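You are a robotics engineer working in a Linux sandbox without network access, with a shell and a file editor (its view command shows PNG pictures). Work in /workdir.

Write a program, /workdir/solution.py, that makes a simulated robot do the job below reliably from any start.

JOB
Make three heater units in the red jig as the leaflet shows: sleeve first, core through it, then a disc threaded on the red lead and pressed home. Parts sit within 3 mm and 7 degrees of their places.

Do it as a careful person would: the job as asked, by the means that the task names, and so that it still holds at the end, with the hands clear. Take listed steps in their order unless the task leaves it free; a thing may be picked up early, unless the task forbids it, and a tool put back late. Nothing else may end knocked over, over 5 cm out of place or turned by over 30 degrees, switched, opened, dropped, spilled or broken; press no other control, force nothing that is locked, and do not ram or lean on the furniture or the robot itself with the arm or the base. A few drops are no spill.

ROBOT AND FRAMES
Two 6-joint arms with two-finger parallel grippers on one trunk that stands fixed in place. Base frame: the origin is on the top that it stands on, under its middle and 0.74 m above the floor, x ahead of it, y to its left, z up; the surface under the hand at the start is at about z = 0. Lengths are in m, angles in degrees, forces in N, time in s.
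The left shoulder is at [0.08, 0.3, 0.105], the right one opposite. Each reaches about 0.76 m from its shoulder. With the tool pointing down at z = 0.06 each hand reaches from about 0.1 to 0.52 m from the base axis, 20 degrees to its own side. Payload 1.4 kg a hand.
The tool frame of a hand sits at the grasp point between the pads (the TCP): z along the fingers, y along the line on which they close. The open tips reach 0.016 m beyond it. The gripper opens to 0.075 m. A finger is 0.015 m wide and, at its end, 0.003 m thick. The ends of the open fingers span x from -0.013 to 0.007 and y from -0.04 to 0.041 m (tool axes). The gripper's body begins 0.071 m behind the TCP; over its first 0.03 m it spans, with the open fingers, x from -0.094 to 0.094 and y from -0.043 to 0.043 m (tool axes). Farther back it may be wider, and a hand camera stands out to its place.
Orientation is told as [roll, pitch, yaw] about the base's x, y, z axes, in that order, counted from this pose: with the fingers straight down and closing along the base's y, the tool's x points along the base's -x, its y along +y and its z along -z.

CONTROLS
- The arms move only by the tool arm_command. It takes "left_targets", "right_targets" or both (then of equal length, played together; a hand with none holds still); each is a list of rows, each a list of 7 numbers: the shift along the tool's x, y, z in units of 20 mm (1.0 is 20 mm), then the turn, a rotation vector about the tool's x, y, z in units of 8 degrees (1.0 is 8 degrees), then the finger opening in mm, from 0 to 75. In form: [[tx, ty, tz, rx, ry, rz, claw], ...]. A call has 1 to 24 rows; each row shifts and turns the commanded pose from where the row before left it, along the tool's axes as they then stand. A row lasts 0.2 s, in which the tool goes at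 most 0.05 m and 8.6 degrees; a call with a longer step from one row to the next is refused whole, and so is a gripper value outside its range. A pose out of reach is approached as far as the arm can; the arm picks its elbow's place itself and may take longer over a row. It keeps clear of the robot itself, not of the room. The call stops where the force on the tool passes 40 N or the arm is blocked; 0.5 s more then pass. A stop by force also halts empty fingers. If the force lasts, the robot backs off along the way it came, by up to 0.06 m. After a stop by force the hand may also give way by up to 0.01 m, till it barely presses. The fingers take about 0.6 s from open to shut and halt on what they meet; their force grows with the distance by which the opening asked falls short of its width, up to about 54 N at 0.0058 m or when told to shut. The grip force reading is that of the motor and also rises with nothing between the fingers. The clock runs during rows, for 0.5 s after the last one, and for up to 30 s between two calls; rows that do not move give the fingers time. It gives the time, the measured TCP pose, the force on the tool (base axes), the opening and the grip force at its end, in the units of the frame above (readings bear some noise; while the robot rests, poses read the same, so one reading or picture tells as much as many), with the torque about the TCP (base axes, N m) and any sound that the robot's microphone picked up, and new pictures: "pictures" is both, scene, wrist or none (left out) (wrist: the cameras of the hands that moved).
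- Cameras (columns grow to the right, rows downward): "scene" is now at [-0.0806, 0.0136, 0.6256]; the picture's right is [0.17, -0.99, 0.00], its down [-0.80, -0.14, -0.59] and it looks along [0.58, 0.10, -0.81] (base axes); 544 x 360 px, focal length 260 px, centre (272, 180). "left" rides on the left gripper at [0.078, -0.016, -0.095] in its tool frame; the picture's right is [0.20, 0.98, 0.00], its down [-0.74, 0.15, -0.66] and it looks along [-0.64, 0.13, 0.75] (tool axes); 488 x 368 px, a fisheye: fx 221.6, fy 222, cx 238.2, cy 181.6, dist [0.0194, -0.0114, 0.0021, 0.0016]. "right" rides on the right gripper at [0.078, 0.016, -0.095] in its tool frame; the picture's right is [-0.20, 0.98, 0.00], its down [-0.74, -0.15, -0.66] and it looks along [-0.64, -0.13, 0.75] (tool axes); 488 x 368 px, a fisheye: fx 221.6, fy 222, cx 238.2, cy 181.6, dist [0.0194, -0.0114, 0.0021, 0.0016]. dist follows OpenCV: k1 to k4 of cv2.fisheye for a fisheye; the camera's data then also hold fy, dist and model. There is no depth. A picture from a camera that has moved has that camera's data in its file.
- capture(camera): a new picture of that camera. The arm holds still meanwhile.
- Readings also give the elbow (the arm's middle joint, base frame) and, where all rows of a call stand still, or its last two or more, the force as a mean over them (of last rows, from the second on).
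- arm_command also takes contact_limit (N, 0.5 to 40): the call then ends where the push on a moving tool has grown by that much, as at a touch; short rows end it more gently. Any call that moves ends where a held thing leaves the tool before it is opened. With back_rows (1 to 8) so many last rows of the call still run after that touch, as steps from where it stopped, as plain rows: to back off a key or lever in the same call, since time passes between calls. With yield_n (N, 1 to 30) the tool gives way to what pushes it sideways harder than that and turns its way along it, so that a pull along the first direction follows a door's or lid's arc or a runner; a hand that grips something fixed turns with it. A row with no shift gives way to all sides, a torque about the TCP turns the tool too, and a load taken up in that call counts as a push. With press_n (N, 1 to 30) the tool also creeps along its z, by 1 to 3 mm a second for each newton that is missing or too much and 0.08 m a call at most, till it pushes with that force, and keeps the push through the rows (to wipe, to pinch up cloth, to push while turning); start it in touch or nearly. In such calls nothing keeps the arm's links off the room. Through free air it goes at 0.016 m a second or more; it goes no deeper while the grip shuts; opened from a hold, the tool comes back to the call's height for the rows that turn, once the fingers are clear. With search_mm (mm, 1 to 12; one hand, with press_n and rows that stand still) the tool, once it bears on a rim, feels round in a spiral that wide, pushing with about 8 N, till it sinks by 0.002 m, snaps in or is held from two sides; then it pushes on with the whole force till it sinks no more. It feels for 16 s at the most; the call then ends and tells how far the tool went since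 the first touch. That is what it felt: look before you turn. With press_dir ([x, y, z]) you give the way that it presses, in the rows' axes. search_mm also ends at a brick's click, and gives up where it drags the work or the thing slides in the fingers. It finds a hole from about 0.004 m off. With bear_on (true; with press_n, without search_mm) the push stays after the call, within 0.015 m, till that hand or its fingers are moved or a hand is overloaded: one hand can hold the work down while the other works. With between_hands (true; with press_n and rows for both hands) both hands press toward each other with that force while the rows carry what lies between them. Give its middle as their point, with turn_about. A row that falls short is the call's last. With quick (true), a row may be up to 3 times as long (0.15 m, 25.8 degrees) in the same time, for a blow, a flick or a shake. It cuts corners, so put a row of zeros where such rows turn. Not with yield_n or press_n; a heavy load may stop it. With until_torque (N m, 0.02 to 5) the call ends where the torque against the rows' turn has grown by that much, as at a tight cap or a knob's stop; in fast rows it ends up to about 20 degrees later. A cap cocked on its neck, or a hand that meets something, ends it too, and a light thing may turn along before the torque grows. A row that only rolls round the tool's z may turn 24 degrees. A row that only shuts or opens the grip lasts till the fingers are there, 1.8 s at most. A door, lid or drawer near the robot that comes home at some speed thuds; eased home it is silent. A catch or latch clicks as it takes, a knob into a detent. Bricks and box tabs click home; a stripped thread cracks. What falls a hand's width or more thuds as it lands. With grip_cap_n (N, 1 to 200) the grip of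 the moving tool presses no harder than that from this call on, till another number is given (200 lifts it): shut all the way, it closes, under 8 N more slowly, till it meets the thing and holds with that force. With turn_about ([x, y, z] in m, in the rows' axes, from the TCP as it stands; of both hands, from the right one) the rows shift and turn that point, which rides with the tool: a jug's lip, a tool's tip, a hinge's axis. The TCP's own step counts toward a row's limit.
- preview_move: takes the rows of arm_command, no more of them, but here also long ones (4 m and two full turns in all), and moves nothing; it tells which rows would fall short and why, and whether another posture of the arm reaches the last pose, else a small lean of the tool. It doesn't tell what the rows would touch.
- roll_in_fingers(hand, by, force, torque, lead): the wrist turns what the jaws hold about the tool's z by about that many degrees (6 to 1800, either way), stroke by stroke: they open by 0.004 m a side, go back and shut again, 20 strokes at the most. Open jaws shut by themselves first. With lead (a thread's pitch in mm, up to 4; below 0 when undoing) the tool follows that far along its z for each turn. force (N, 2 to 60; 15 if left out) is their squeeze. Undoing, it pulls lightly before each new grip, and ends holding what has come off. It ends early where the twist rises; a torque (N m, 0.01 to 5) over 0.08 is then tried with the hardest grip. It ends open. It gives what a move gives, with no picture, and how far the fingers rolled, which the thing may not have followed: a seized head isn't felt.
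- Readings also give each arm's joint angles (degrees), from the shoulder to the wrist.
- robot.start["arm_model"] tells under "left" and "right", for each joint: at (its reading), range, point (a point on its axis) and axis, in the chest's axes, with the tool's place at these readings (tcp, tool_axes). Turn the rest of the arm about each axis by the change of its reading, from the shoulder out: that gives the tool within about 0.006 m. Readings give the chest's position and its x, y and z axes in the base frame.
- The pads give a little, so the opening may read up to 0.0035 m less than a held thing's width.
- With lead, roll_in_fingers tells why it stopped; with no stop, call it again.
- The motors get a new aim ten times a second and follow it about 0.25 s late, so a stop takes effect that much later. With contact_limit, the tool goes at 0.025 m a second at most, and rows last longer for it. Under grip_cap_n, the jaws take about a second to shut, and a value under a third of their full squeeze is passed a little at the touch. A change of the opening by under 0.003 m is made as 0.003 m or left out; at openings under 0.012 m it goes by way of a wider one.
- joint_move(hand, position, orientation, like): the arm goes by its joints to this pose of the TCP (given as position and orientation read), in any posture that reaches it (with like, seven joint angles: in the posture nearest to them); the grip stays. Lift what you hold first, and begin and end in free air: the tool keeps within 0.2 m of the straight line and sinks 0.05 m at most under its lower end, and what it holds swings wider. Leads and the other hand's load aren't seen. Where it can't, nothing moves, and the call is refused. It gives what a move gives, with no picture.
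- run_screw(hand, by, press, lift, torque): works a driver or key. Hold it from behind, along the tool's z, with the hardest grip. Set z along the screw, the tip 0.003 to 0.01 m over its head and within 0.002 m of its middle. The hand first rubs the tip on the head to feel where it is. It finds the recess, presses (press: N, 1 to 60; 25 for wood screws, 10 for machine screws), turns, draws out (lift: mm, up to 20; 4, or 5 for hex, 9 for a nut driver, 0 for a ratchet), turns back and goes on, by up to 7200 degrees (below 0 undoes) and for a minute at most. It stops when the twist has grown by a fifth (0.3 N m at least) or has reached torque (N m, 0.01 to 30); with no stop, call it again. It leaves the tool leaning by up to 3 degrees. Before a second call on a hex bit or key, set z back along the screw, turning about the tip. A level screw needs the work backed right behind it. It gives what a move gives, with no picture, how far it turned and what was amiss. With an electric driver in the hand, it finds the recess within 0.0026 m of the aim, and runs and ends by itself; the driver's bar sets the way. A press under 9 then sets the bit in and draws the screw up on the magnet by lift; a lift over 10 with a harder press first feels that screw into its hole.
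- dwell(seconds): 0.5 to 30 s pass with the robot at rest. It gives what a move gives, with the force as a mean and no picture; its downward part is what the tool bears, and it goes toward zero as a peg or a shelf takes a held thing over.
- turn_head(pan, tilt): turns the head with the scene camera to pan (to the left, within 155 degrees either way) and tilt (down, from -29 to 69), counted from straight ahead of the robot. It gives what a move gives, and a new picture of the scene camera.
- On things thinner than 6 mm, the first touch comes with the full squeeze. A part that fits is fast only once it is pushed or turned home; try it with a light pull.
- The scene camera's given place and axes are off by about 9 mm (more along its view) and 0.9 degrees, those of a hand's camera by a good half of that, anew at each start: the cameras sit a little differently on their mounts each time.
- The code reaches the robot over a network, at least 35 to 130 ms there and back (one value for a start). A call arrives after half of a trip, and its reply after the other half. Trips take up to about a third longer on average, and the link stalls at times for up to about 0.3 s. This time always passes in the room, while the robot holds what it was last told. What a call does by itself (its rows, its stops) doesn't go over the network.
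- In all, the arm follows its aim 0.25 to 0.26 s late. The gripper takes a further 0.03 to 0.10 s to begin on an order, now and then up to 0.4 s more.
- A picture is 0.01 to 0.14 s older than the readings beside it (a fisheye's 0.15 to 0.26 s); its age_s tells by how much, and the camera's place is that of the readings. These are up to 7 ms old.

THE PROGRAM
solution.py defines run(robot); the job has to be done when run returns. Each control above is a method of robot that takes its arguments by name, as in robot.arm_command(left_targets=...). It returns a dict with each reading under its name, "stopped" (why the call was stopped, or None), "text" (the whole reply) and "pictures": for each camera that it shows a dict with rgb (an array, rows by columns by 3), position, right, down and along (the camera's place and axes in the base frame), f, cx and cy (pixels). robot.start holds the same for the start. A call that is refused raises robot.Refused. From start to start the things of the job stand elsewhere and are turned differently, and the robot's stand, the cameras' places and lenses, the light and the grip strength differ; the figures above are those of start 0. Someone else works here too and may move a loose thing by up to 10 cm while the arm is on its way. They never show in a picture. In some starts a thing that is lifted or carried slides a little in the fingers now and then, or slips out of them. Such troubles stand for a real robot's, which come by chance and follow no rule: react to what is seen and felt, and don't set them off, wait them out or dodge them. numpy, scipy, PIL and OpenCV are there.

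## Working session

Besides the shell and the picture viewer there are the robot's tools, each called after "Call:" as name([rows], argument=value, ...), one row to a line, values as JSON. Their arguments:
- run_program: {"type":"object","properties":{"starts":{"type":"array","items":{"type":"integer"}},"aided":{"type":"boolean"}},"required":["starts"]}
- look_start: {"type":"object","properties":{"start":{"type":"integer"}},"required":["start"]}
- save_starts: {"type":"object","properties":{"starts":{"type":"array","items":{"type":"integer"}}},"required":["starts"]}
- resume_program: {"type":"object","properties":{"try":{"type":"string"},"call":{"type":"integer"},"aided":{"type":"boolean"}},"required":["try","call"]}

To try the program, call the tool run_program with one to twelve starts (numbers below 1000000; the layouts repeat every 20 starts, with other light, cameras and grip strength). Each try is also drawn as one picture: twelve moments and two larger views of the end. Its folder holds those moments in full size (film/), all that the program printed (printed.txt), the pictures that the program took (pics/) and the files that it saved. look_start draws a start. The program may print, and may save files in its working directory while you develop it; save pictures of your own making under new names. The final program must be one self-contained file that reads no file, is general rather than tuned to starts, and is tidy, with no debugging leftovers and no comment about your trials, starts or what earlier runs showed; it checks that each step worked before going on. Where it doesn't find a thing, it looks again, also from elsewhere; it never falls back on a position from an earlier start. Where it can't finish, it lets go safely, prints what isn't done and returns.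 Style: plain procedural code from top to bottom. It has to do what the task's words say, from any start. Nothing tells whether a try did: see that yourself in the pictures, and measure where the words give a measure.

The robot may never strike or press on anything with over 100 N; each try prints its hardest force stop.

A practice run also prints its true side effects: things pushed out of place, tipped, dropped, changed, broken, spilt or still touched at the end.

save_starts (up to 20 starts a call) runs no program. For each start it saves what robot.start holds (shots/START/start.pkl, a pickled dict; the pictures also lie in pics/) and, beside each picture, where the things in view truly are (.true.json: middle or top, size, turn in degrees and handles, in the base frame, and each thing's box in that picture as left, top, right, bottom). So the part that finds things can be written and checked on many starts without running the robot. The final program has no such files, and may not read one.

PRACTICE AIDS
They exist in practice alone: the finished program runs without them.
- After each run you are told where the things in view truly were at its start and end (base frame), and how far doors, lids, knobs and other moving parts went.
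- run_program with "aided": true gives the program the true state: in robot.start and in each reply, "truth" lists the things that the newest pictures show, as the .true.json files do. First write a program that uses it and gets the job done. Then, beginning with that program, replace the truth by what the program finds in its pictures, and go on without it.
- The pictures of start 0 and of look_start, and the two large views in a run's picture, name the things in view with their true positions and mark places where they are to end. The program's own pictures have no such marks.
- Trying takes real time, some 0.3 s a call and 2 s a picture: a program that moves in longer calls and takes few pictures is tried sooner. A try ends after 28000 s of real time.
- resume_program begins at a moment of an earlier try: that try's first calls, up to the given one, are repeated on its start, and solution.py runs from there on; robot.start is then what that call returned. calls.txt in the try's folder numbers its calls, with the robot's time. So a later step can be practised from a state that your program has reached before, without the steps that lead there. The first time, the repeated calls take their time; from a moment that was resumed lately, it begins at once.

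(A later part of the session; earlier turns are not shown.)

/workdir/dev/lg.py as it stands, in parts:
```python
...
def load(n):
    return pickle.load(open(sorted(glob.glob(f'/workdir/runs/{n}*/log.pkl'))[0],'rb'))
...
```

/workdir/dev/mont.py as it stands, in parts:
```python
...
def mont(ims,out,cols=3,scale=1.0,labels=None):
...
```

```bash
cd /workdir/dev; cat src/b_motion.py
```

```text
# ---------------------------------------------------------------- arm motion

TRAVEL_HEIGHT = 0.15


def reading(hand):
    """The tool's pose as the motors tell it."""
    reply = LINK["reply"]
    turn = Rotation.from_euler("xyz", reply[hand + "_orientation"], degrees=True).as_matrix()
    return frame(turn @ FINGERS_DOWN, reply[hand + "_position"])


def arm_turn(hand, place):
    return about_z(bearing(place - HANDS[hand]["base"]))


def tilt_error(hand, place):
    """The rotation from the read to the true tool axes. It swings round with the arm."""
    swing = arm_turn(hand, place)
    return swing @ HANDS[hand]["tilt"] @ swing.T


def tool_pose(hand):
    read = reading(hand)
    return frame(tilt_error(hand, read[:3, 3]) @ read[:3, :3], read[:3, 3])


def as_command(hand, pose):
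    return frame(tilt_error(hand, pose[:3, 3]).T @ pose[:3, :3], pose[:3, 3])


def joint_room(hand, poses):
    """How far the elbow and the two tightest wrist joints stay from their limits at these poses."""
    x_axis, y_axis, z_axis, place = (poses[..., :3, k] for k in range(4))
    wrist = place - 0.0445 * x_axis - 0.166 * z_axis - HANDS[hand]["base"]
    out = unit(wrist * [1, 1, 0])
    across = np.cross(UP, out)
    pitch = np.arctan2((z_axis * out).sum(-1), z_axis[..., 2])
    far = (wrist * out).sum(-1) - 0.0742 * np.sin(pitch) - 0.02
    high = wrist[..., 2] - 0.0742 * np.cos(pitch) - 0.105
    upper, fore = 0.264, 0.2523
    bend = np.arccos(np.clip((far ** 2 + high ** 2 - upper ** 2 - fore ** 2) / (2 * upper * fore), -1, 1))
    shoulder = np.arctan2(far, high) - np.arctan2(fore * np.sin(bend), upper + fore * np.cos(bend))
    wrist_pitch = wrapped(np.degrees(pitch - shoulder - bend) - 13.75)
    level_x = unit(np.cross(across, z_axis))
    roll = np.degrees(np.arctan2((y_axis * level_x).sum(-1), (x_axis * level_x).sum(-1)))
    bend = np.degrees(bend)
    return np.minimum.reduce([0.6 * (bend - 12), 158 - bend, 88 - np.abs(wrist_pitch), 118 - np.abs(roll)])


def within_reach(hand, pose):
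    """The pose, leaned outward as little as the arm needs to get there."""
    axis = -arm_turn(hand, pose[:3, 3])[:, 1]
    options = np.repeat(pose[None], 31, axis=0)
    options[:, :3, :3] = turn_by(np.radians(np.arange(31) * 2.0)[:, None] * axis) @ pose[:3, :3]
    room = joint_room(hand, options)
    return options[np.argmax(room >= min(4.0, room.max()))]


def rows_between(start, poses, opening, stride):
    rows = []
    for end in poses:
        step = step_of(inverse(start) @ end)
        count = int(max(np.linalg.norm(step[:3]) / stride, np.linalg.norm(step[3:]) / (4 * stride))) + 1
        for k in range(count):
            shift = turn_by(step[3:] * k / count).T @ step[:3] / count
            rows.append([*map(float, shift / 0.02), *map(float, np.degrees(step[3:]) / count / 8), opening / MM])
        start = end
    return rows


def command(hand, poses=(), opening=None, stride=0.03, rest=0, **options):
    """Runs the aim through these poses. Returns False if the arm was stopped on the way."""
    state = HANDS[hand]
    if opening is not None:
        state["opening"] = float(opening)
    rows = rows_between(state["aim"], poses, state["opening"], stride)
    rows += [[0.0] * 6 + [state["opening"] / MM]] * rest
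    if len(poses):
        state["aim"] = poses[-1]
    for k in range(0, len(rows), 24):
        reply = LINK["robot"].arm_command(**{hand + "_targets": rows[k:k + 24]}, pictures="none", **options)
        LINK["reply"] = reply
        if reply["stopped"] or "commanded pose is now" in reply["text"]:
            state["aim"] = reading(hand)
            return False
    return True


def move(hand, pose, **options):
    return command(hand, [as_command(hand, pose)], **options)


def route(hand, start, goal):
    """Poses that lead up from start, across at travel height clear of the arm's base, and down to goal."""
    base = HANDS[hand]["base"]
    angles = [Rotation.from_matrix(arm_turn(hand, end[:3, 3]).T @ end[:3, :3] @ FINGERS_DOWN).as_euler("ZYX")
              for end in (start, goal)]
    tops = [np.r_[end[:2, 3], max(end[2, 3], TRAVEL_HEIGHT)] for end in (start, goal)]
    nearest = min(np.linalg.norm((top - base)[:2]) for top in tops)
    poses = [shifted(start, t * (tops[0] - start[:3, 3])) for t in (0.25, 0.5, 0.75)]
    for t in np.linspace(0, 1, 9):
        place = tops[0] + t * (tops[1] - tops[0])
        out = (place - base) * [1, 1, 0]
        least = min(0.22, nearest + 0.3 * t * (1 - t))
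        place = place + unit(out) * max(0.0, least - np.linalg.norm(out))
        turn = Rotation.from_euler("ZYX", angles[0] + t * (angles[1] - angles[0])).as_matrix()
        poses.append(frame(arm_turn(hand, place) @ turn @ FINGERS_DOWN, place))
    poses += [shifted(goal, t * (tops[1] - goal[:3, 3])) for t in (0.75, 0.5, 0.25, 0.0)]
    return [within_reach(hand, pose) for pose in poses]


def travel(hand, goal, **options):
    return command(hand, route(hand, HANDS[hand]["aim"], as_command(hand, goal)), rest=1, **options)


def settle(hand, pose, within=0.35 * MM, tries=8):
    """Brings the tool to the pose against the joints' friction, by shifting the aim."""
    ok = move(hand, pose, stride=0.01, rest=1)
    for _ in range(tries):
        miss = pose[:3, 3] - reading(hand)[:3, 3]
        if not ok or np.linalg.norm(miss * [1, 1, 0.5]) < within:
            break
        aim = HANDS[hand]["aim"][:3, 3] + 0.7 * miss
        aim = pose[:3, 3] + np.clip(aim - pose[:3, 3], -2 * MM, 2 * MM)
        ok = command(hand, [frame(HANDS[hand]["aim"][:3, :3], aim)])
    return ok


def set_fingers(hand, opening, **options):
    command(hand, opening=opening, rest=4, **options)
    return LINK["reply"][hand + "_opening"]
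```

```bash
cd /workdir/dev; cat src/c_vision.py
```

```text
# ---------------------------------------------------------------- pictures

def to_pixels(view, points):
    """Pixels of points given in the camera's frame."""
    centre = np.array([view["cx"], view["cy"]])
    if "dist" not in view:
        return points[..., :2] / np.maximum(points[..., 2:], MM) * view["f"] + centre
    radius = np.hypot(points[..., 0], points[..., 1]) + 1e-12
    angle = np.arctan2(radius, points[..., 2])
    bent = angle * np.polyval([*view["dist"][::-1], 1.0], angle ** 2)
    return points[..., :2] * (bent / radius)[..., None] * [view["f"], view["fy"]] + centre


def pixels_of(view, pose, points):
    """Pixels of points of a thing that stands at pose."""
    return to_pixels(view, apply(inverse(view["eye"]) @ pose, points))


def sample(image, pixels, how=cv2.INTER_LINEAR):
    pixels = np.atleast_2d(pixels).astype(np.float32)
    values = cv2.remap(image, pixels[..., 0], pixels[..., 1], how)
    return values.reshape(pixels.shape[:-1] + image.shape[2:])


def hide(view, pose, points, margin=2):
    """Takes the convex hull of these points out of the view's usable pixels."""
    points = np.asarray(points)
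    between = points[:, None, None] + np.linspace(0, 1, 5)[:, None] * (points[:, None] - points[:, None, None])
    hull = cv2.convexHull(np.round(pixels_of(view, pose, between.reshape(-1, 3))).astype(np.int32))
    cv2.fillConvexPoly(view["clear"], hull, 0)
    cv2.polylines(view["clear"], [hull], True, 0, 2 * margin)


def finger_corners(side, opening):
    return (FINGER + [0, opening / 2, 0]) * [1, side, 1]


def make_view(picture):
    view = dict(picture, image=picture["rgb"].astype(np.float32), slopes={})
    axes = Rotation.from_matrix(np.c_[picture["right"], picture["down"], picture["along"]]).as_matrix()
    view["eye"] = frame(axes, picture["position"])
    view["clear"] = np.zeros(picture["rgb"].shape[:2], np.uint8)
    view["clear"][3:-3, 3:-3] = 1
    if "dist" in view:
        rows, columns = np.indices(view["clear"].shape)
        view["clear"][(np.hypot(columns - view["cx"], rows - view["cy"]) > 236) | (rows > 300)] = 0
    return view


def take_picture(camera):
    LINK["reply"] = LINK["robot"].capture(camera=camera)
    return make_view(LINK["reply"]["pictures"][camera])


def look(hand):
    """A picture of the hand's camera, with its true mount and with the fingers masked."""
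    view = take_picture(hand)
    view["tool"] = tool_pose(hand)
    view["eye"] = view["tool"] @ HANDS[hand]["mount"]
    for side in (-1, 1):
        corners = finger_corners(side, LINK["reply"][hand + "_opening"])
        hide(view, view["tool"], corners[[0, 1, 2, 4, 6]])
        hide(view, view["tool"], corners[2:])
    return view


# ---------------------------------------------------------------- matching outlines to edges
# An outline has one row per point: its place, its direction (anticlockwise round the thing as the
# camera sees it) and the mix of red, green and blue that falls on leaving the thing. A mix of
# zeros stands for any change of colour.

REDDER = np.array([0.7, -0.7, 0.0])
BRIGHTER = np.array([0.5, 0.5, 0.5])
BLUER = np.array([0.0, -0.4, 0.9])
WHITER = np.array([1.0, 0.0, 0.0])
ANY_CHANGE = np.zeros(3)


def line(a, b, count, mix):
    a, b = np.asarray(a, float), np.asarray(b, float)
    places = a + ((np.arange(count) + 0.5) / count)[:, None] * (b - a)
    return np.c_[places, np.tile(unit(b - a), (count, 1)), np.tile(mix, (count, 1))]


def arc(radius, height, first, last, count, mix):
    angles = np.radians(np.linspace(first, last, count))
    c, s, zero = np.cos(angles), np.sin(angles), np.zeros(count)
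    return np.c_[radius * c, radius * s, zero + height, -s, c, zero, np.tile(mix, (count, 1))]


def flanks(eye, radius, low, high, count, mix):
    """The two sides of an upright cylinder."""
    side = radius * np.cross(UP, unit(eye * [1, 1, 0]))
    return np.vstack([line(side + low * UP, side + high * UP, count, mix),
                      line(high * UP - side, low * UP - side, count, mix)])


def outline_pixels(view, pose, outline):
    """Where an outline shows, its outward normals there, and which of its points can be seen."""
    pixels = pixels_of(view, pose, outline[:, :3])
    along = unit(pixels_of(view, pose, outline[:, :3] + 0.1 * MM * outline[:, 3:6]) - pixels)
    return pixels, along[:, ::-1] * [-1, 1], sample(view["clear"], pixels, cv2.INTER_NEAREST) > 0


def fall(slopes, mix):
    return np.where(mix.any(-1), -(slopes * mix).sum(-1), 0.8 * np.linalg.norm(slopes, axis=-1))


def nearest_edges(view, pixels, normals, mix, reach):
    """Offset along each normal to the best edge within reach, in pixels, and that edge's strength."""
    steps = np.arange(-reach - 2, reach + 2.01, 0.5)
    across = pixels[:, None] + steps[:, None] * normals[:, None]
    along = normals[:, None, ::-1] * [1, -1]
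    colours = sum(sample(view["image"], across + k * along, cv2.INTER_CUBIC) for k in (-1, 0, 1)) / 3
    strength = fall(2 * ndimage.gaussian_filter1d(colours, 1.4, axis=1, order=1), mix[:, None])[:, 3:-3]
    steps = steps[4:-4]
    before, here, after = strength[:, :-2], strength[:, 1:-1], strength[:, 2:]
    peaks = np.where((here >= before) & (here > after), here, 0.0)
    best = np.arange(len(pixels)), np.argmax(peaks * np.exp(-0.5 * (steps / reach) ** 2), axis=1)
    bend = np.minimum((before - 2 * here + after)[best], -1e-6)
    return steps[best[1]] + np.clip(0.25 * (before - after)[best] / bend, -0.25, 0.25), peaks[best]


def rough_scores(view, poses, outline, blur, faint):
    """How well the outline lies on edges of the blurred picture, for many poses at once."""
    if blur not in view["slopes"]:
        soft = cv2.GaussianBlur(view["image"], (0, 0), blur)
        view["slopes"][blur] = [cv2.Sobel(soft, cv2.CV_32F, *d) * blur / 8 * view["clear"][..., None]
                                for d in ((1, 0), (0, 1))]
    _, normals, _ = outline_pixels(view, poses[0], outline)
    pixels = pixels_of(view, poses, outline[:, :3])
    slopes = sum(sample(image, pixels) * normals[:, k, None] for k, image in enumerate(view["slopes"][blur]))
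    strength = fall(slopes, outline[:, 6:])
    return (strength / (np.abs(strength) + 2 * faint)).sum(axis=1)


def refine(views, shape, pose, guess, doubt, faint):
    """Least-squares fit of the outline to the nearest edges. Returns the pose and a report."""
    for reach in (4, 3, 2, 2):
        found = []
        for view in views:
            outline = shape(view, apply(inverse(pose), view["eye"][:3, 3]))
            pixels, normals, seen = outline_pixels(view, pose, outline)
            offsets, strength = nearest_edges(view, pixels, normals, outline[:, 6:], reach)
            found.append((view, outline[:, :3], pixels + offsets[:, None] * normals, normals, seen, strength))
        seen, strength = (np.concatenate([f[k] for f in found]) for k in (4, 5))
        usable = seen * np.clip(strength / faint - 0.5, 0, 1)
        for _ in range(3):
            poses = pose @ nudge(np.vstack([np.zeros(6), 1e-6 * np.eye(6)]))
            misses = np.hstack([((pixels_of(f[0], poses, f[1]) - f[2]) * f[3]).sum(-1) for f in found])
            slopes = (misses[1:] - misses[0]) / 1e-6
            agree = usable / (1 + (misses[0] / (0.25 * reach)) ** 2)
            weights = agree / 0.45 ** 2
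            off = step_of(inverse(guess) @ pose)
            certainty = (slopes * weights) @ slopes.T + np.diag(doubt ** -2.0)
            pose = pose @ nudge(-np.linalg.solve(certainty, (slopes * weights) @ misses[0] + off / doubt ** 2))
    return pose, {"share": agree.sum() / max(seen.sum(), 1), "seen": seen.mean(),
                  "score": agree.sum() - 0.5 * ((off / doubt) ** 2).sum(),
                  "doubt": np.sqrt(np.diag(np.linalg.inv(certainty)))}


def fit(views, shape, guess, doubt, faint=4.0, blurs=()):
    """Finds the pose of a shape near guess. With blurs, it first tries many poses within the doubt."""
    starts = [guess]
    if blurs:
        random = np.random.default_rng(0)
        outlines = [shape(view, apply(inverse(guess), view["eye"][:3, 3])) for view in views]
        best, width = np.zeros((1, 6)), 1.1 * doubt
        for blur in blurs:
            steps = np.vstack([best, best[random.integers(len(best), size=1500)]
                               + width * random.standard_normal((1500, 6))])
            poses = guess @ nudge(steps)
            scores = sum(rough_scores(v, poses, o, blur, faint) for v, o in zip(views, outlines))
            best = steps[np.argsort(0.2 * ((steps / doubt) ** 2).sum(axis=1) - scores)[:20]]
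            width = 0.45 * width
        starts += list(guess @ nudge(best[[0, 1, 3, 7]]))
    return max((refine(views, shape, start, guess, doubt, faint) for start in starts), key=lambda f: f[1]["score"])
```

```bash
cd /workdir/dev; cat src/d_things.py; cat t_mount.py; cat lg.py mont.py
```

```text
# ---------------------------------------------------------------- the cameras' mounts

def fingers_outline(view, eye):
    parts = []
    for side in (-1, 1):
        tip, taper, kink, knuckle, heel, root = finger_corners(side, view["opening"])[:6]
        edges = [(taper, kink, 8), (kink, knuckle, 14)]
        if side * (heel[1] - eye[1]) > 4 * MM:
            edges.append((root, heel, 14))
        for a, b, count in edges:
            a, b = a + 0.12 * (b - a), b + 0.12 * (a - b)
            parts.append(line(*((b, a) if side < 0 else (a, b))[::-1], count, -BRIGHTER))
        ahead = unit(tip - (kink + 0.7 * heel + 0.3 * root) / 2)
        across = unit(np.cross(ahead, tip - eye))
        parts.append(line(tip - 1e-5 * across, tip + 1e-5 * across, 3, -BRIGHTER))
    return np.vstack(parts)


def rest_pose(hand, yaw=10.0, lean=58.0):
    """Out of the other hand's way, with the wall behind the fingers in the hand's picture."""
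    side = np.sign(HANDS[hand]["base"][1])
    return frame(hand_axes(side * yaw, lean), HANDS[hand]["base"] + [0.23, side * 0.15, 0.19])


def find_mount(hand):
    """Finds where the hand's camera really sits, from the outline of its own fingers."""
    for yaw, lean in ((10, 58), (35, 66), (-10, 70)):
        travel(hand, rest_pose(hand, yaw, lean))
        views = []
        for opening in (0.075, 0.026):
            opening = set_fingers(hand, opening)
            views.append(dict(take_picture(hand), eye=HANDS[hand]["mount"], opening=opening))
        fingers, report = fit(views, fingers_outline, np.eye(4), spread(5, 0.3), blurs=(6, 4, 2, 1.5))
        if report["share"] > 0.75:
            HANDS[hand]["mount"] = inverse(fingers) @ HANDS[hand]["mount"]
            return True
    return False


# ---------------------------------------------------------------- jig, holders and tray

def colour_maps(view):
    """How much each pixel looks like the jig, a holder, the tray, the table or a white part (0 to 1)."""
    if "maps" not in view:
        r, g, b = cv2.GaussianBlur(view["image"], (0, 0), 0.8).transpose(2, 0, 1)
        total = r + g + b + 30
        red = np.clip(10 * (r - np.maximum(g, b)) / total - 0.3, 0, 1)
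        blue = np.clip(12 * (b - g) / total - 0.7, 0, 1)
        greenish = (g - r) / total
        mat = (greenish > 0.04) & (blue == 0) & (view["clear"] > 0)
        usual, level = (np.median(greenish[mat]), np.median(g[mat])) if mat.any() else (0.1, 80.0)
        table = np.clip(2.5 * greenish / usual - 0.6, 0, 1) * (1 - blue)
        plain = (1 - table) * (1 - red) * (1 - blue)
        bright = np.clip(2 * np.minimum(r, g) / level - 2.4, 0, 1)
        view["maps"] = {"jig": red, "tray": blue, "table": table, "white": bright * (1 - red),
                        "sleeve holder": plain * (1 - bright), "core holder": plain * (1 - bright)}
    return view["maps"]


def plan_view(view, values, height, centre, span, cell):
    """A map of the picture's values on a level plane: the map and its cells' places."""
    steps = np.arange(-span, span + cell / 2, cell)
    places = np.stack(np.meshgrid(centre[0] + steps, centre[1] + steps, [height], indexing="ij"), -1)[:, :, 0]
    pixels = pixels_of(view, np.eye(4), places.reshape(-1, 3)).reshape(len(steps), -1, 2)
    return sample((values * view["clear"]).astype(np.float32), pixels), places


def spot_block(view, name, centre, span, avoid=()):
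    """The level rectangle near centre that looks most like the block: its pose and a score up to 1."""
    length, width, _, top = BLOCKS[name]
    maps, cell, rim = colour_maps(view), 0.004, 0.018
    span += 0.14
    own, places = plan_view(view, maps[name], top - 2 * MM, centre, span, cell)
    table, _ = plan_view(view, maps["table"], top - 2 * MM, centre, span, cell)
    white, _ = plan_view(view, maps["white"], top - 2 * MM, centre, span, cell)
    allowed = np.abs(places[..., :2] - centre[:2]).max(-1) < span - 0.14
    for other in avoid:
        allowed &= np.linalg.norm(places[..., :2] - other[:2], axis=-1) > 0.055
    size = int((np.hypot(length, width) / 2 + rim) / cell) + 1
    grid = np.moveaxis(np.mgrid[-size:size + 1, -size:size + 1, 0:1][..., 0], 0, -1) * cell
    best = None, -np.inf
    for yaw in range(-180, 0, 3):
        outside = (np.abs(grid @ about_z(yaw))[..., :2] - [length / 2, width / 2]).max(-1)
        inner = np.clip(0.5 - outside / cell, 0, 1).astype(np.float32)
        ring = (1 - inner) * (outside < rim)
        scores = (cv2.filter2D(own - table - 0.3 * white, -1, inner / inner.sum())
                  + cv2.filter2D(table - own, -1, ring / ring.sum())) / 2
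        at = np.unravel_index(np.argmax(np.where(allowed, scores, -np.inf)), scores.shape)
        if scores[at] > best[1]:
            best = frame(about_z(yaw), np.r_[places[at][:2], top]), scores[at]
    return best


def block_shape(name):
    length, width, side, _ = BLOCKS[name]
    corners = np.array([[1, 1, 0], [-1, 1, 0], [-1, -1, 0], [1, -1, 0]]) * [length / 2, width / 2, 0]
    rim, fold, corner = {"jig": (REDDER, REDDER, 3 * MM), "tray": (BLUER, BLUER, 25 * MM)}.get(
        name, (REDDER, BRIGHTER, 3 * MM))

    def shape(view, eye):
        parts = []
        for a, b in zip(corners, np.roll(corners, -1, axis=0)):
            along = unit(b - a)
            a, b = a + corner * along, b - corner * along
            count = int(np.linalg.norm(b - a) / (3.5 * MM))
            facing = unit(eye - (a + b) / 2) @ np.cross(along, UP)
            if facing < 0 or facing > 0.12:
                parts.append(line(a, b, count, fold if facing > 0 else rim))
            if facing > 0.25 and side:
                parts.append(line(a - side * UP, b - side * UP, count // 2, rim))
        return np.vstack(parts)
    return shape

import glob,pickle,time
from lg import *
for f in sorted(glob.glob('src/*.py')): exec(open(f).read())
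np.set_printoptions(precision=3,suppress=True,linewidth=200)
L=load('004')
for h,idx in(('right',(1,3)),('left',(31,33))):
    r=L[0][1];LINK['reply']=r;M=inverse(reading(h))@make_view(r['pictures'][h])['eye']
    views=[dict(make_view(L[i][1]['pictures'][h]),eye=M,opening=L[i][1][h+'_opening']) for i in idx]
    t=time.time();F,rep=fit(views,fingers_outline,np.eye(4),spread(5,0.3),blurs=(6,4,2,1.5))
    print(((inverse(F)@M)[:3,3]-M[:3,3])*1e3,np.degrees(step_of(F)[3:]),rep['share'],rep['doubt']*1e3,time.time()-t)
    HANDS[h]=dict(base=np.array([0.06,0.3 if h=='left' else -0.3,0]))
for i in (1,7,16,19,23,26):
    LINK['reply']=L[i][1];print(joint_room('right',reading('right')),L[i][1]['right_joint angles'])
lay=pickle.load(open('layouts.pkl','rb'))
for i in range(20):
    s=pickle.load(open(f'../shots/{i}/start.pkl','rb'));v=make_view(s['pictures']['scene']);t=time.time()
    c=np.array([0.3,0.12,0]);out=''
    J,sj=spot_block(v,'jig',c,0.45);T,st=spot_block(v,'tray',c,0.45)
    A,sa=spot_block(v,'core holder',c,0.45);B,sb=spot_block(v,'sleeve holder',c,0.45,[A[:3,3]]);C,sc=spot_block(v,'sleeve holder',c,0.45,[A[:3,3],B[:3,3]])
    if np.linalg.norm(A[:2,3]-lay[i]['core holder'][:2])>0.05:A,B,sa,sb=B,A,sb,sa
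    for P,sc_,n in((J,sj,'jig'),(T,st,'shallow disc tray'),(A,sa,'core holder'),(B,sb,'sleeve holder')):
        out+=' | %.2f %4.0f %4.0f %3.0f'%(sc_,*(P[:2,3]-lay[i][n][:2])*1e3,wrapped(bearing(P[:3,0])-lay[i][n][2],180))
    print(i,out,'third %.2f'%sc,'%.1fs'%(time.time()-t))
import pickle,glob,numpy as np,cv2
from mont import mont
def load(n):
    return pickle.load(open(sorted(glob.glob(f'/workdir/runs/{n}*/log.pkl'))[0],'rb'))
def bgr(p): return np.ascontiguousarray(p['rgb'][:,:,::-1])
import sys,cv2,numpy as np,glob
def mont(ims,out,cols=3,scale=1.0,labels=None):
    L=[]
    for i,im in enumerate(ims):
        im=cv2.resize(im,None,fx=scale,fy=scale,interpolation=cv2.INTER_CUBIC) if scale!=1 else im.copy()
        if labels: cv2.putText(im,str(labels[i]),(3,14),0,0.5,(0,255,255),1)
        L.append(im)
    H=max(i.shape[0] for i in L);W=max(i.shape[1] for i in L)
    L=[cv2.copyMakeBorder(i,0,H-i.shape[0],0,W-i.shape[1],0) for i in L]
    while len(L)%cols:L.append(np.zeros_like(L[0]))
    cv2.imwrite(out,np.vstack([np.hstack(L[i:i+cols]) for i in range(0,len(L),cols)]))
if __name__=='__main__':
    d,cols,scale,crop=sys.argv[1],int(sys.argv[2]),float(sys.argv[3]),sys.argv[4]
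    fs=[glob.glob(f'/workdir/runs/{d}*/pics/{n}*.png')[0] for n in sys.argv[5:]]
    ims=[cv2.imread(f) for f in fs]
    if crop!='-':
        x0,y0,x1,y1=map(int,crop.split(','));ims=[i[y0:y1,x0:x1] for i in ims]
    mont(ims,'/workdir/v/a.png',cols,scale,sys.argv[5:])
```

```bash
cd /workdir; ls runs; ls runs/004_start0/pics | head -80; ls runs/005_start2/pics; cat dev/base0.py; cat dev/e2.py; cat shots/0/pics/000_scene.true.json | head -80
```

```text
002_start3
003_start0
004_start0
005_start2
000_left.json
000_left.png
000_right.json
000_right.png
000_scene.json
000_scene.png
001_right.json
001_right.png
002_right.json
002_right.png
004_right.json
004_right.png
005_right.json
005_right.png
006_right.json
006_right.png
008_right.json
008_right.png
009_right.json
009_right.png
010_right.json
010_right.png
012_right.json
012_right.png
014_right.json
014_right.png
015_right.json
015_right.png
017_right.json
017_right.png
020_right.json
020_right.png
022_right.json
022_right.png
023_right.json
023_right.png
024_right.json
024_right.png
026_right.json
026_right.png
027_right.json
027_right.png
028_right.json
028_right.png
030_right.json
030_right.png
031_right.json
031_right.png
032_right.json
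032_right.png
034_right.json
034_right.png
035_right.json
035_right.png
037_right.json
037_right.png
041_left.json
041_left.png
042_left.json
042_left.png
044_left.json
044_left.png
045_left.json
045_left.png
046_left.json
046_left.png
048_left.json
048_left.png
049_left.json
049_left.png
050_left.json
050_left.png
052_left.json
052_left.png
054_left.json
054_left.png
056_left.json
056_left.png
057_left.json
057_left.png
000_left.json
000_left.png
000_right.json
000_right.png
000_scene.json
000_scene.png
155_left.json
155_left.png
157_right.json
157_right.png
157_scene.json
157_scene.png
158_left.json
158_left.png
160_left.json
160_left.png
import numpy as np, pickle, os, sys, time
from scipy.spatial.transform import Rotation as Rot
np.set_printoptions(precision=4,suppress=True,linewidth=200)
DOWN=np.diag([-1.,1.,-1.])
LOG=[]
S={}
def ori(yaw,lean=0,roll=0):
    return Rot.from_euler('z',yaw,degrees=True).as_matrix()@Rot.from_euler('y',-lean,degrees=True).as_matrix()@Rot.from_euler('x',roll,degrees=True).as_matrix()@DOWN
def pose(r,h):
    return np.array(r[h+'_position']),Rot.from_euler('xyz',r[h+'_orientation'],degrees=True).as_matrix()@DOWN
def init(robot):
    S['robot']=robot;S['r']=robot.start
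    for h in ('left','right'):
        S[h]=pose(robot.start,h);S[h+'g']=75.
    LOG.append(('start',robot.start))
def log(tag,r,h=None):
    S['r']=r;LOG.append((tag,r))
    if h:
        p,R=pose(r,h);cp,cR=S[h]
        print(len(LOG)-1,tag,h,'t %.1f'%r['time'],'p',p,'err mm',np.round((p-cp)*1e3,1),'rot',np.round(np.degrees(Rot.from_matrix(R@cR.T).as_rotvec()),1),'F',r[h+'_force'],'o',r[h+'_opening'],r[h+'_grip_force'],r['stopped'] or '')
def rows_to(h,p,R,g,step=0.03,turn=7,n=None):
    p0,R0=S[h]
    rv=Rot.from_matrix(R0.T@R).as_rotvec()
    n=n or max(1,int(np.ceil(max(np.linalg.norm(p-p0)/step,np.degrees(np.linalg.norm(rv))/turn))))
    rows=[]
    for i in range(n):
        Ri=R0@Rot.from_rotvec(rv*i/n).as_matrix()
        rows.append([*(Ri.T@(p-p0)/n/0.02),*(np.degrees(rv)/n/8),g])
    return [[float(x) for x in r] for r in rows]
def go(h,p=None,R=None,g=None,pics='none',tag='go',still=0,step=0.03,n=None,**kw):
    p=S[h][0] if p is None else np.array(p,float);R=S[h][1] if R is None else R
    g=S[h+'g'] if g is None else g
    rows=rows_to(h,p,R,g,step,n=n)+[[0,0,0,0,0,0,g]]*still
    S[h]=(p,R);S[h+'g']=g
    while rows:
        part,rows=rows[:24],rows[24:]
        r=S['robot'].arm_command(**{h+'_targets':part},pictures='none' if rows else pics,**kw)
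    log(tag,r,h)
    return r
def cap(c):
    r=S['robot'].capture(camera=c);log('cap '+c,r);return r
def save():
    pickle.dump(LOG,open('log.pkl','wb'))
CAM={'right':np.array([0.078,0.016,-0.095]),'left':np.array([0.078,-0.016,-0.095])}
def camgo(h,target,dist,elev,yaw,lean,**kw):
    R=ori(yaw,lean);a=np.radians(yaw);e=np.radians(elev)
    c=np.array(target)+dist*np.array([-np.cos(a)*np.cos(e),-np.sin(a)*np.cos(e),np.sin(e)])
    return go(h,c-R@CAM[h],R,pics='wrist',still=2,**kw)
def run(robot):
    init(robot)
    try:
        h='right'
        for g in (75,50,25,12,0,75): go(h,[0.36,-0.33,0.15],ori(-10,55),g=g,pics='wrist',still=5)
        camgo(h,[0.278,-0.278,0.034],0.08,50,0,30)
        camgo(h,[0.278,-0.278,0.034],0.05,50,0,35)
        camgo(h,[0.278,-0.278,0.03],0.06,30,0,35)
        go(h,[0.33,-0.25,0.14],ori(0,30))
        camgo(h,[0.435,-0.189,0.06],0.10,40,0,45)
        camgo(h,[0.435,-0.189,0.06],0.07,25,-10,45)
        camgo(h,[0.435,-0.189,0.06],0.055,25,-10,50)
        go(h,[0.40,-0.22,0.17],ori(0,45))
        go(h,[0.33,-0.1,0.14],ori(20,20))
        for yaw,lean,z in ((0,0,0.07),(20,0,0.07),(45,0,0.07),(70,0,0.07),(0,15,0.07),(20,15,0.07),(45,15,0.07),(70,15,0.07),(45,15,0.12),(20,15,0.12),(-20,15,0.12)):
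            go(h,[0.32,-0.03,z],ori(yaw,lean),pics='wrist',still=2)
        camgo(h,[0.33,-0.03,0.03],0.06,60,45,25)
        camgo(h,[0.33,-0.03,0.03],0.045,60,45,25)
        go(h,[0.33,-0.1,0.14],ori(20,20))
        go(h,[0.33,-0.3,0.14],ori(0,20))
        h='left'
        for g in (75,50,25,12,0,75): go(h,[0.36,0.33,0.15],ori(10,55),g=g,pics='wrist',still=5)
        camgo(h,[0.296,0.24,0.012],0.08,60,0,25)
        camgo(h,[0.296,0.24,0.012],0.05,65,0,25)
        camgo(h,[0.296,0.24,0.012],0.055,45,0,35)
        go(h,[0.33,0.1,0.14],ori(-20,20))
        for yaw,lean,z in ((0,0,0.07),(-20,0,0.07),(-45,0,0.07),(-70,0,0.07),(0,15,0.07),(-20,15,0.07),(-45,15,0.07),(-70,15,0.07),(-45,15,0.12),(-20,15,0.12),(20,15,0.12)):
            go(h,[0.32,-0.01,z],ori(yaw,lean),pics='wrist',still=2)
    finally: save()
{"time_s": 0.0, "things": [{"name": "large sleeve", "centre": [0.334, -0.19, 0.019], "size": [0.006, 0.006, 0.03], "yaw": -123.0, "tilt": 0, "foot_top_z": [0.004, 0.034]}, {"name": "large core", "centre": [0.476, -0.094, 0.047], "size": [0.009, 0.009, 0.085], "yaw": -120.0, "tilt": 2, "foot_top_z": [0.004, 0.089]}, {"name": "large sleeve", "centre": [0.306, -0.234, 0.019], "size": [0.006, 0.006, 0.03], "yaw": -123.0, "tilt": 0, "foot_top_z": [0.004, 0.034]}, {"name": "large core", "centre": [0.454, -0.141, 0.047], "size": [0.009, 0.009, 0.085], "yaw": -111.0, "tilt": 2, "foot_top_z": [0.004, 0.089]}, {"name": "large sleeve", "centre": [0.278, -0.278, 0.019], "size": [0.006, 0.006, 0.03], "yaw": -123.0, "tilt": 0, "foot_top_z": [0.004, 0.034]}, {"name": "large core", "centre": [0.435, -0.189, 0.047], "size": [0.009, 0.009, 0.085], "yaw": -102.0, "tilt": 2, "foot_top_z": [0.004, 0.089], "box": [373, 152, 382, 168]}, {"name": "large disc", "centre": [0.296, 0.24, 0.008], "size":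 [0.025, 0.025, 0.008], "yaw": -66.0, "tilt": 0, "foot_top_z": [0.004, 0.012]}, {"name": "large disc", "centre": [0.356, 0.204, 0.008], "size": [0.025, 0.025, 0.008], "yaw": -66.0, "tilt": 0, "foot_top_z": [0.004, 0.012]}, {"name": "large disc", "centre": [0.385, 0.27, 0.008], "size": [0.025, 0.025, 0.008], "yaw": -66.0, "tilt": 0, "foot_top_z": [0.004, 0.012]}, {"name": "shallow disc tray", "centre": [0.348, 0.234, 0.008], "size": [0.17, 0.2, 0.016], "yaw": -64.0, "tilt": 0, "foot_top_z": [0.0, 0.016], "box": [187, 142, 259, 209]}, {"name": "sleeve holder", "centre": [0.306, -0.234, 0.008], "size": [0.16, 0.048, 0.016], "yaw": -123.0, "tilt": 0, "foot_top_z": [0.0, 0.016], "box": [360, 188, 427, 240]}, {"name": "core holder", "centre": [0.455, -0.142, 0.013], "size": [0.16, 0.048, 0.026], "yaw": -113.0, "tilt": 0, "foot_top_z": [0.0, 0.026], "box": [327, 144, 386, 183]}, {"name": "small carton", "centre": [0.697, 0.4, 0.05], "size": [0.17, 0.12, 0.1], "yaw": -86.0, "tilt": 0, "foot_top_z": [0.0, 0.1], "box": [171, 61, 232, 107]}, {"name": "leaflet", "centre": [0.64, -0.07, 0.133], "size": [0.42, 0.193, 0.265], "yaw": -95.0, "tilt": 0, "foot_top_z": [0.0, 0.265], "box": [266, 23, 437, 153]}, {"name": "small carton", "centre": [0.707, -0.42, 0.04], "size": [0.2, 0.11, 0.08], "yaw": -93.0, "tilt": 0, "foot_top_z": [0.0, 0.08], "box": [408, 88, 488, 130]}]}
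```

View /workdir/start0/pics/000_scene.png

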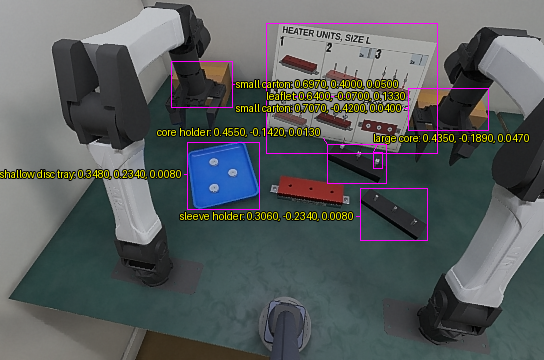

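```bash
cd /workdir/dev; python3 - <<'E'
import json,collections
c=collections.Counter()
for i in range(20):
    for t in json.load(open(f'../shots/{i}/pics/000_scene.true.json'))['things']:
        c[(t['name'],tuple(t['size']))]+=1
for k,v in sorted(c.items()): print(k,v)
E
python3 mont.py 004 3 1 - 008 009 010 012 014 015 
```

```text
('core holder', (0.16, 0.048, 0.026)) 20
('large core', (0.009, 0.009, 0.085)) 54
('large disc', (0.025, 0.025, 0.008)) 51
('large sleeve', (0.006, 0.006, 0.03)) 18
('leaflet', (0.42, 0.193, 0.265)) 19
('shallow disc tray', (0.17, 0.2, 0.016)) 20
('sleeve holder', (0.16, 0.048, 0.016)) 20
('small carton', (0.17, 0.12, 0.1)) 19
('small carton', (0.2, 0.11, 0.08)) 20
```

View /workdir/v/a.png

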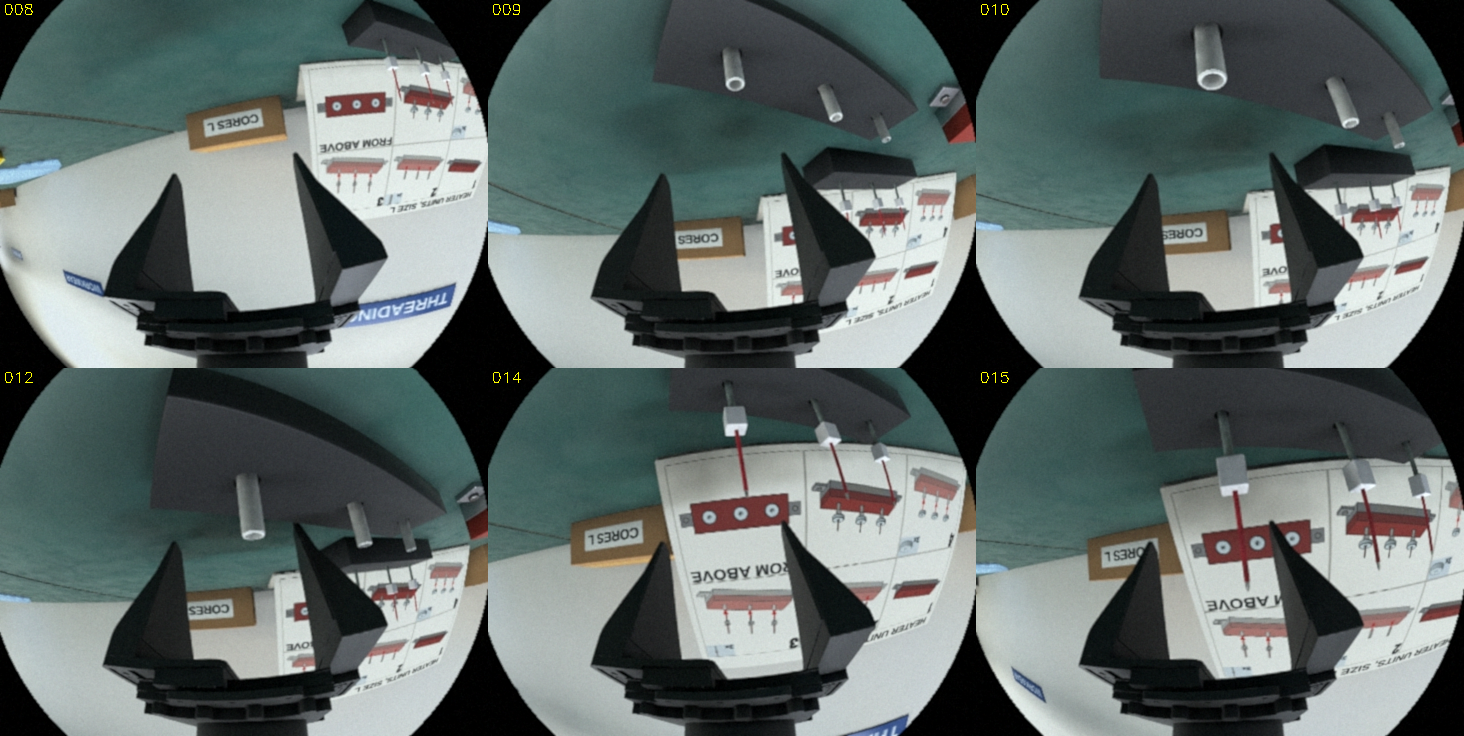

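```bash
cd /workdir/dev; python3 mont.py 004 3 1 - 026 028 032 048 049 050
```

```text
(no output)
```

View /workdir/v/a.png

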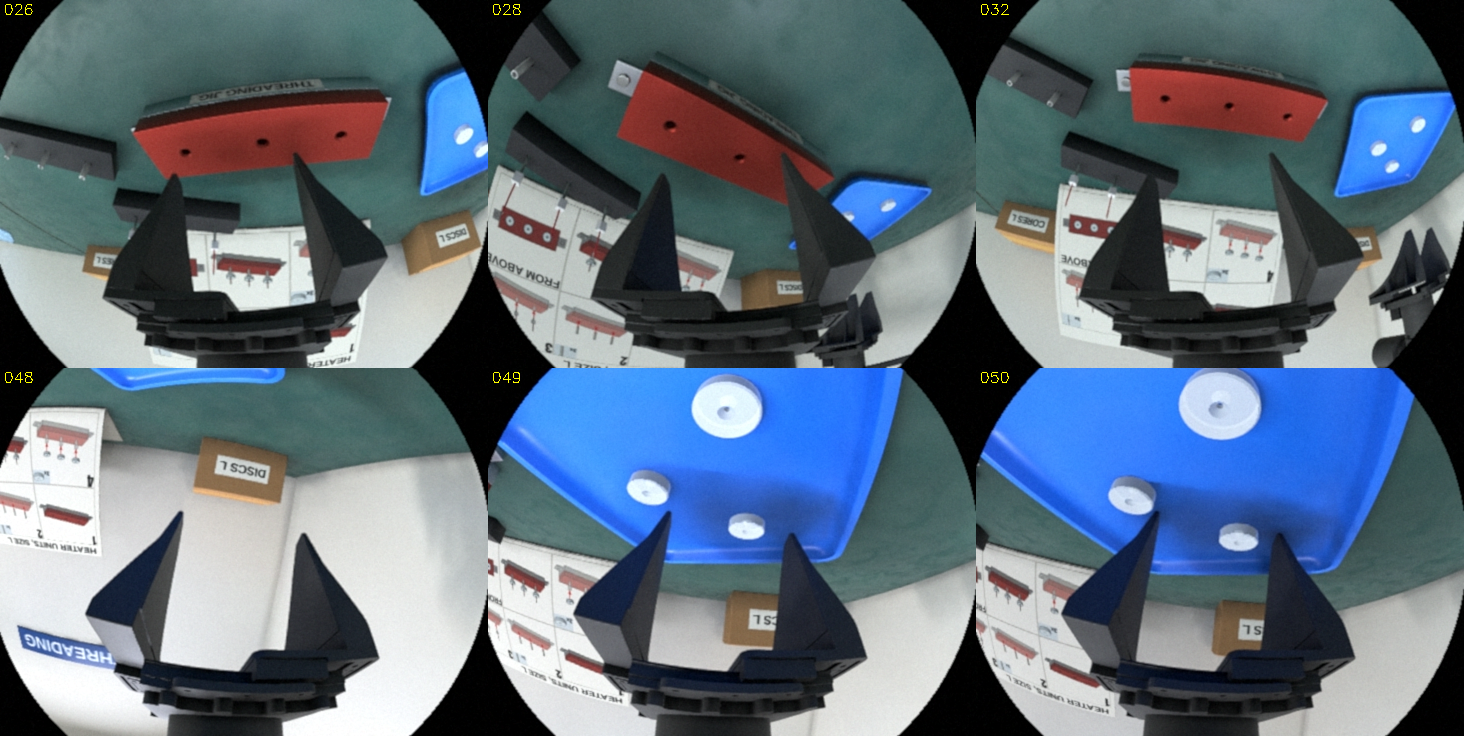

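```bash
cd /workdir/dev; python3 - <<'E'
import cv2,glob
from mont import mont
def crop(n,x,y,w=45,h=55):
    im=cv2.imread(glob.glob(f'/workdir/runs/004*/pics/{n}*.png')[0]); y0=max(0,y-h); return im[y0:y0+2*h,x-w:x+w]
mont([crop('010',235,58),crop('012',250,140),crop('015',258,105),crop('015',266,190),crop('050',243,40),crop('014',250,80),crop('037',240,80),crop('035',240,80)],'/workdir/v/a.png',4,4)
E
```

```text
(no output)
```

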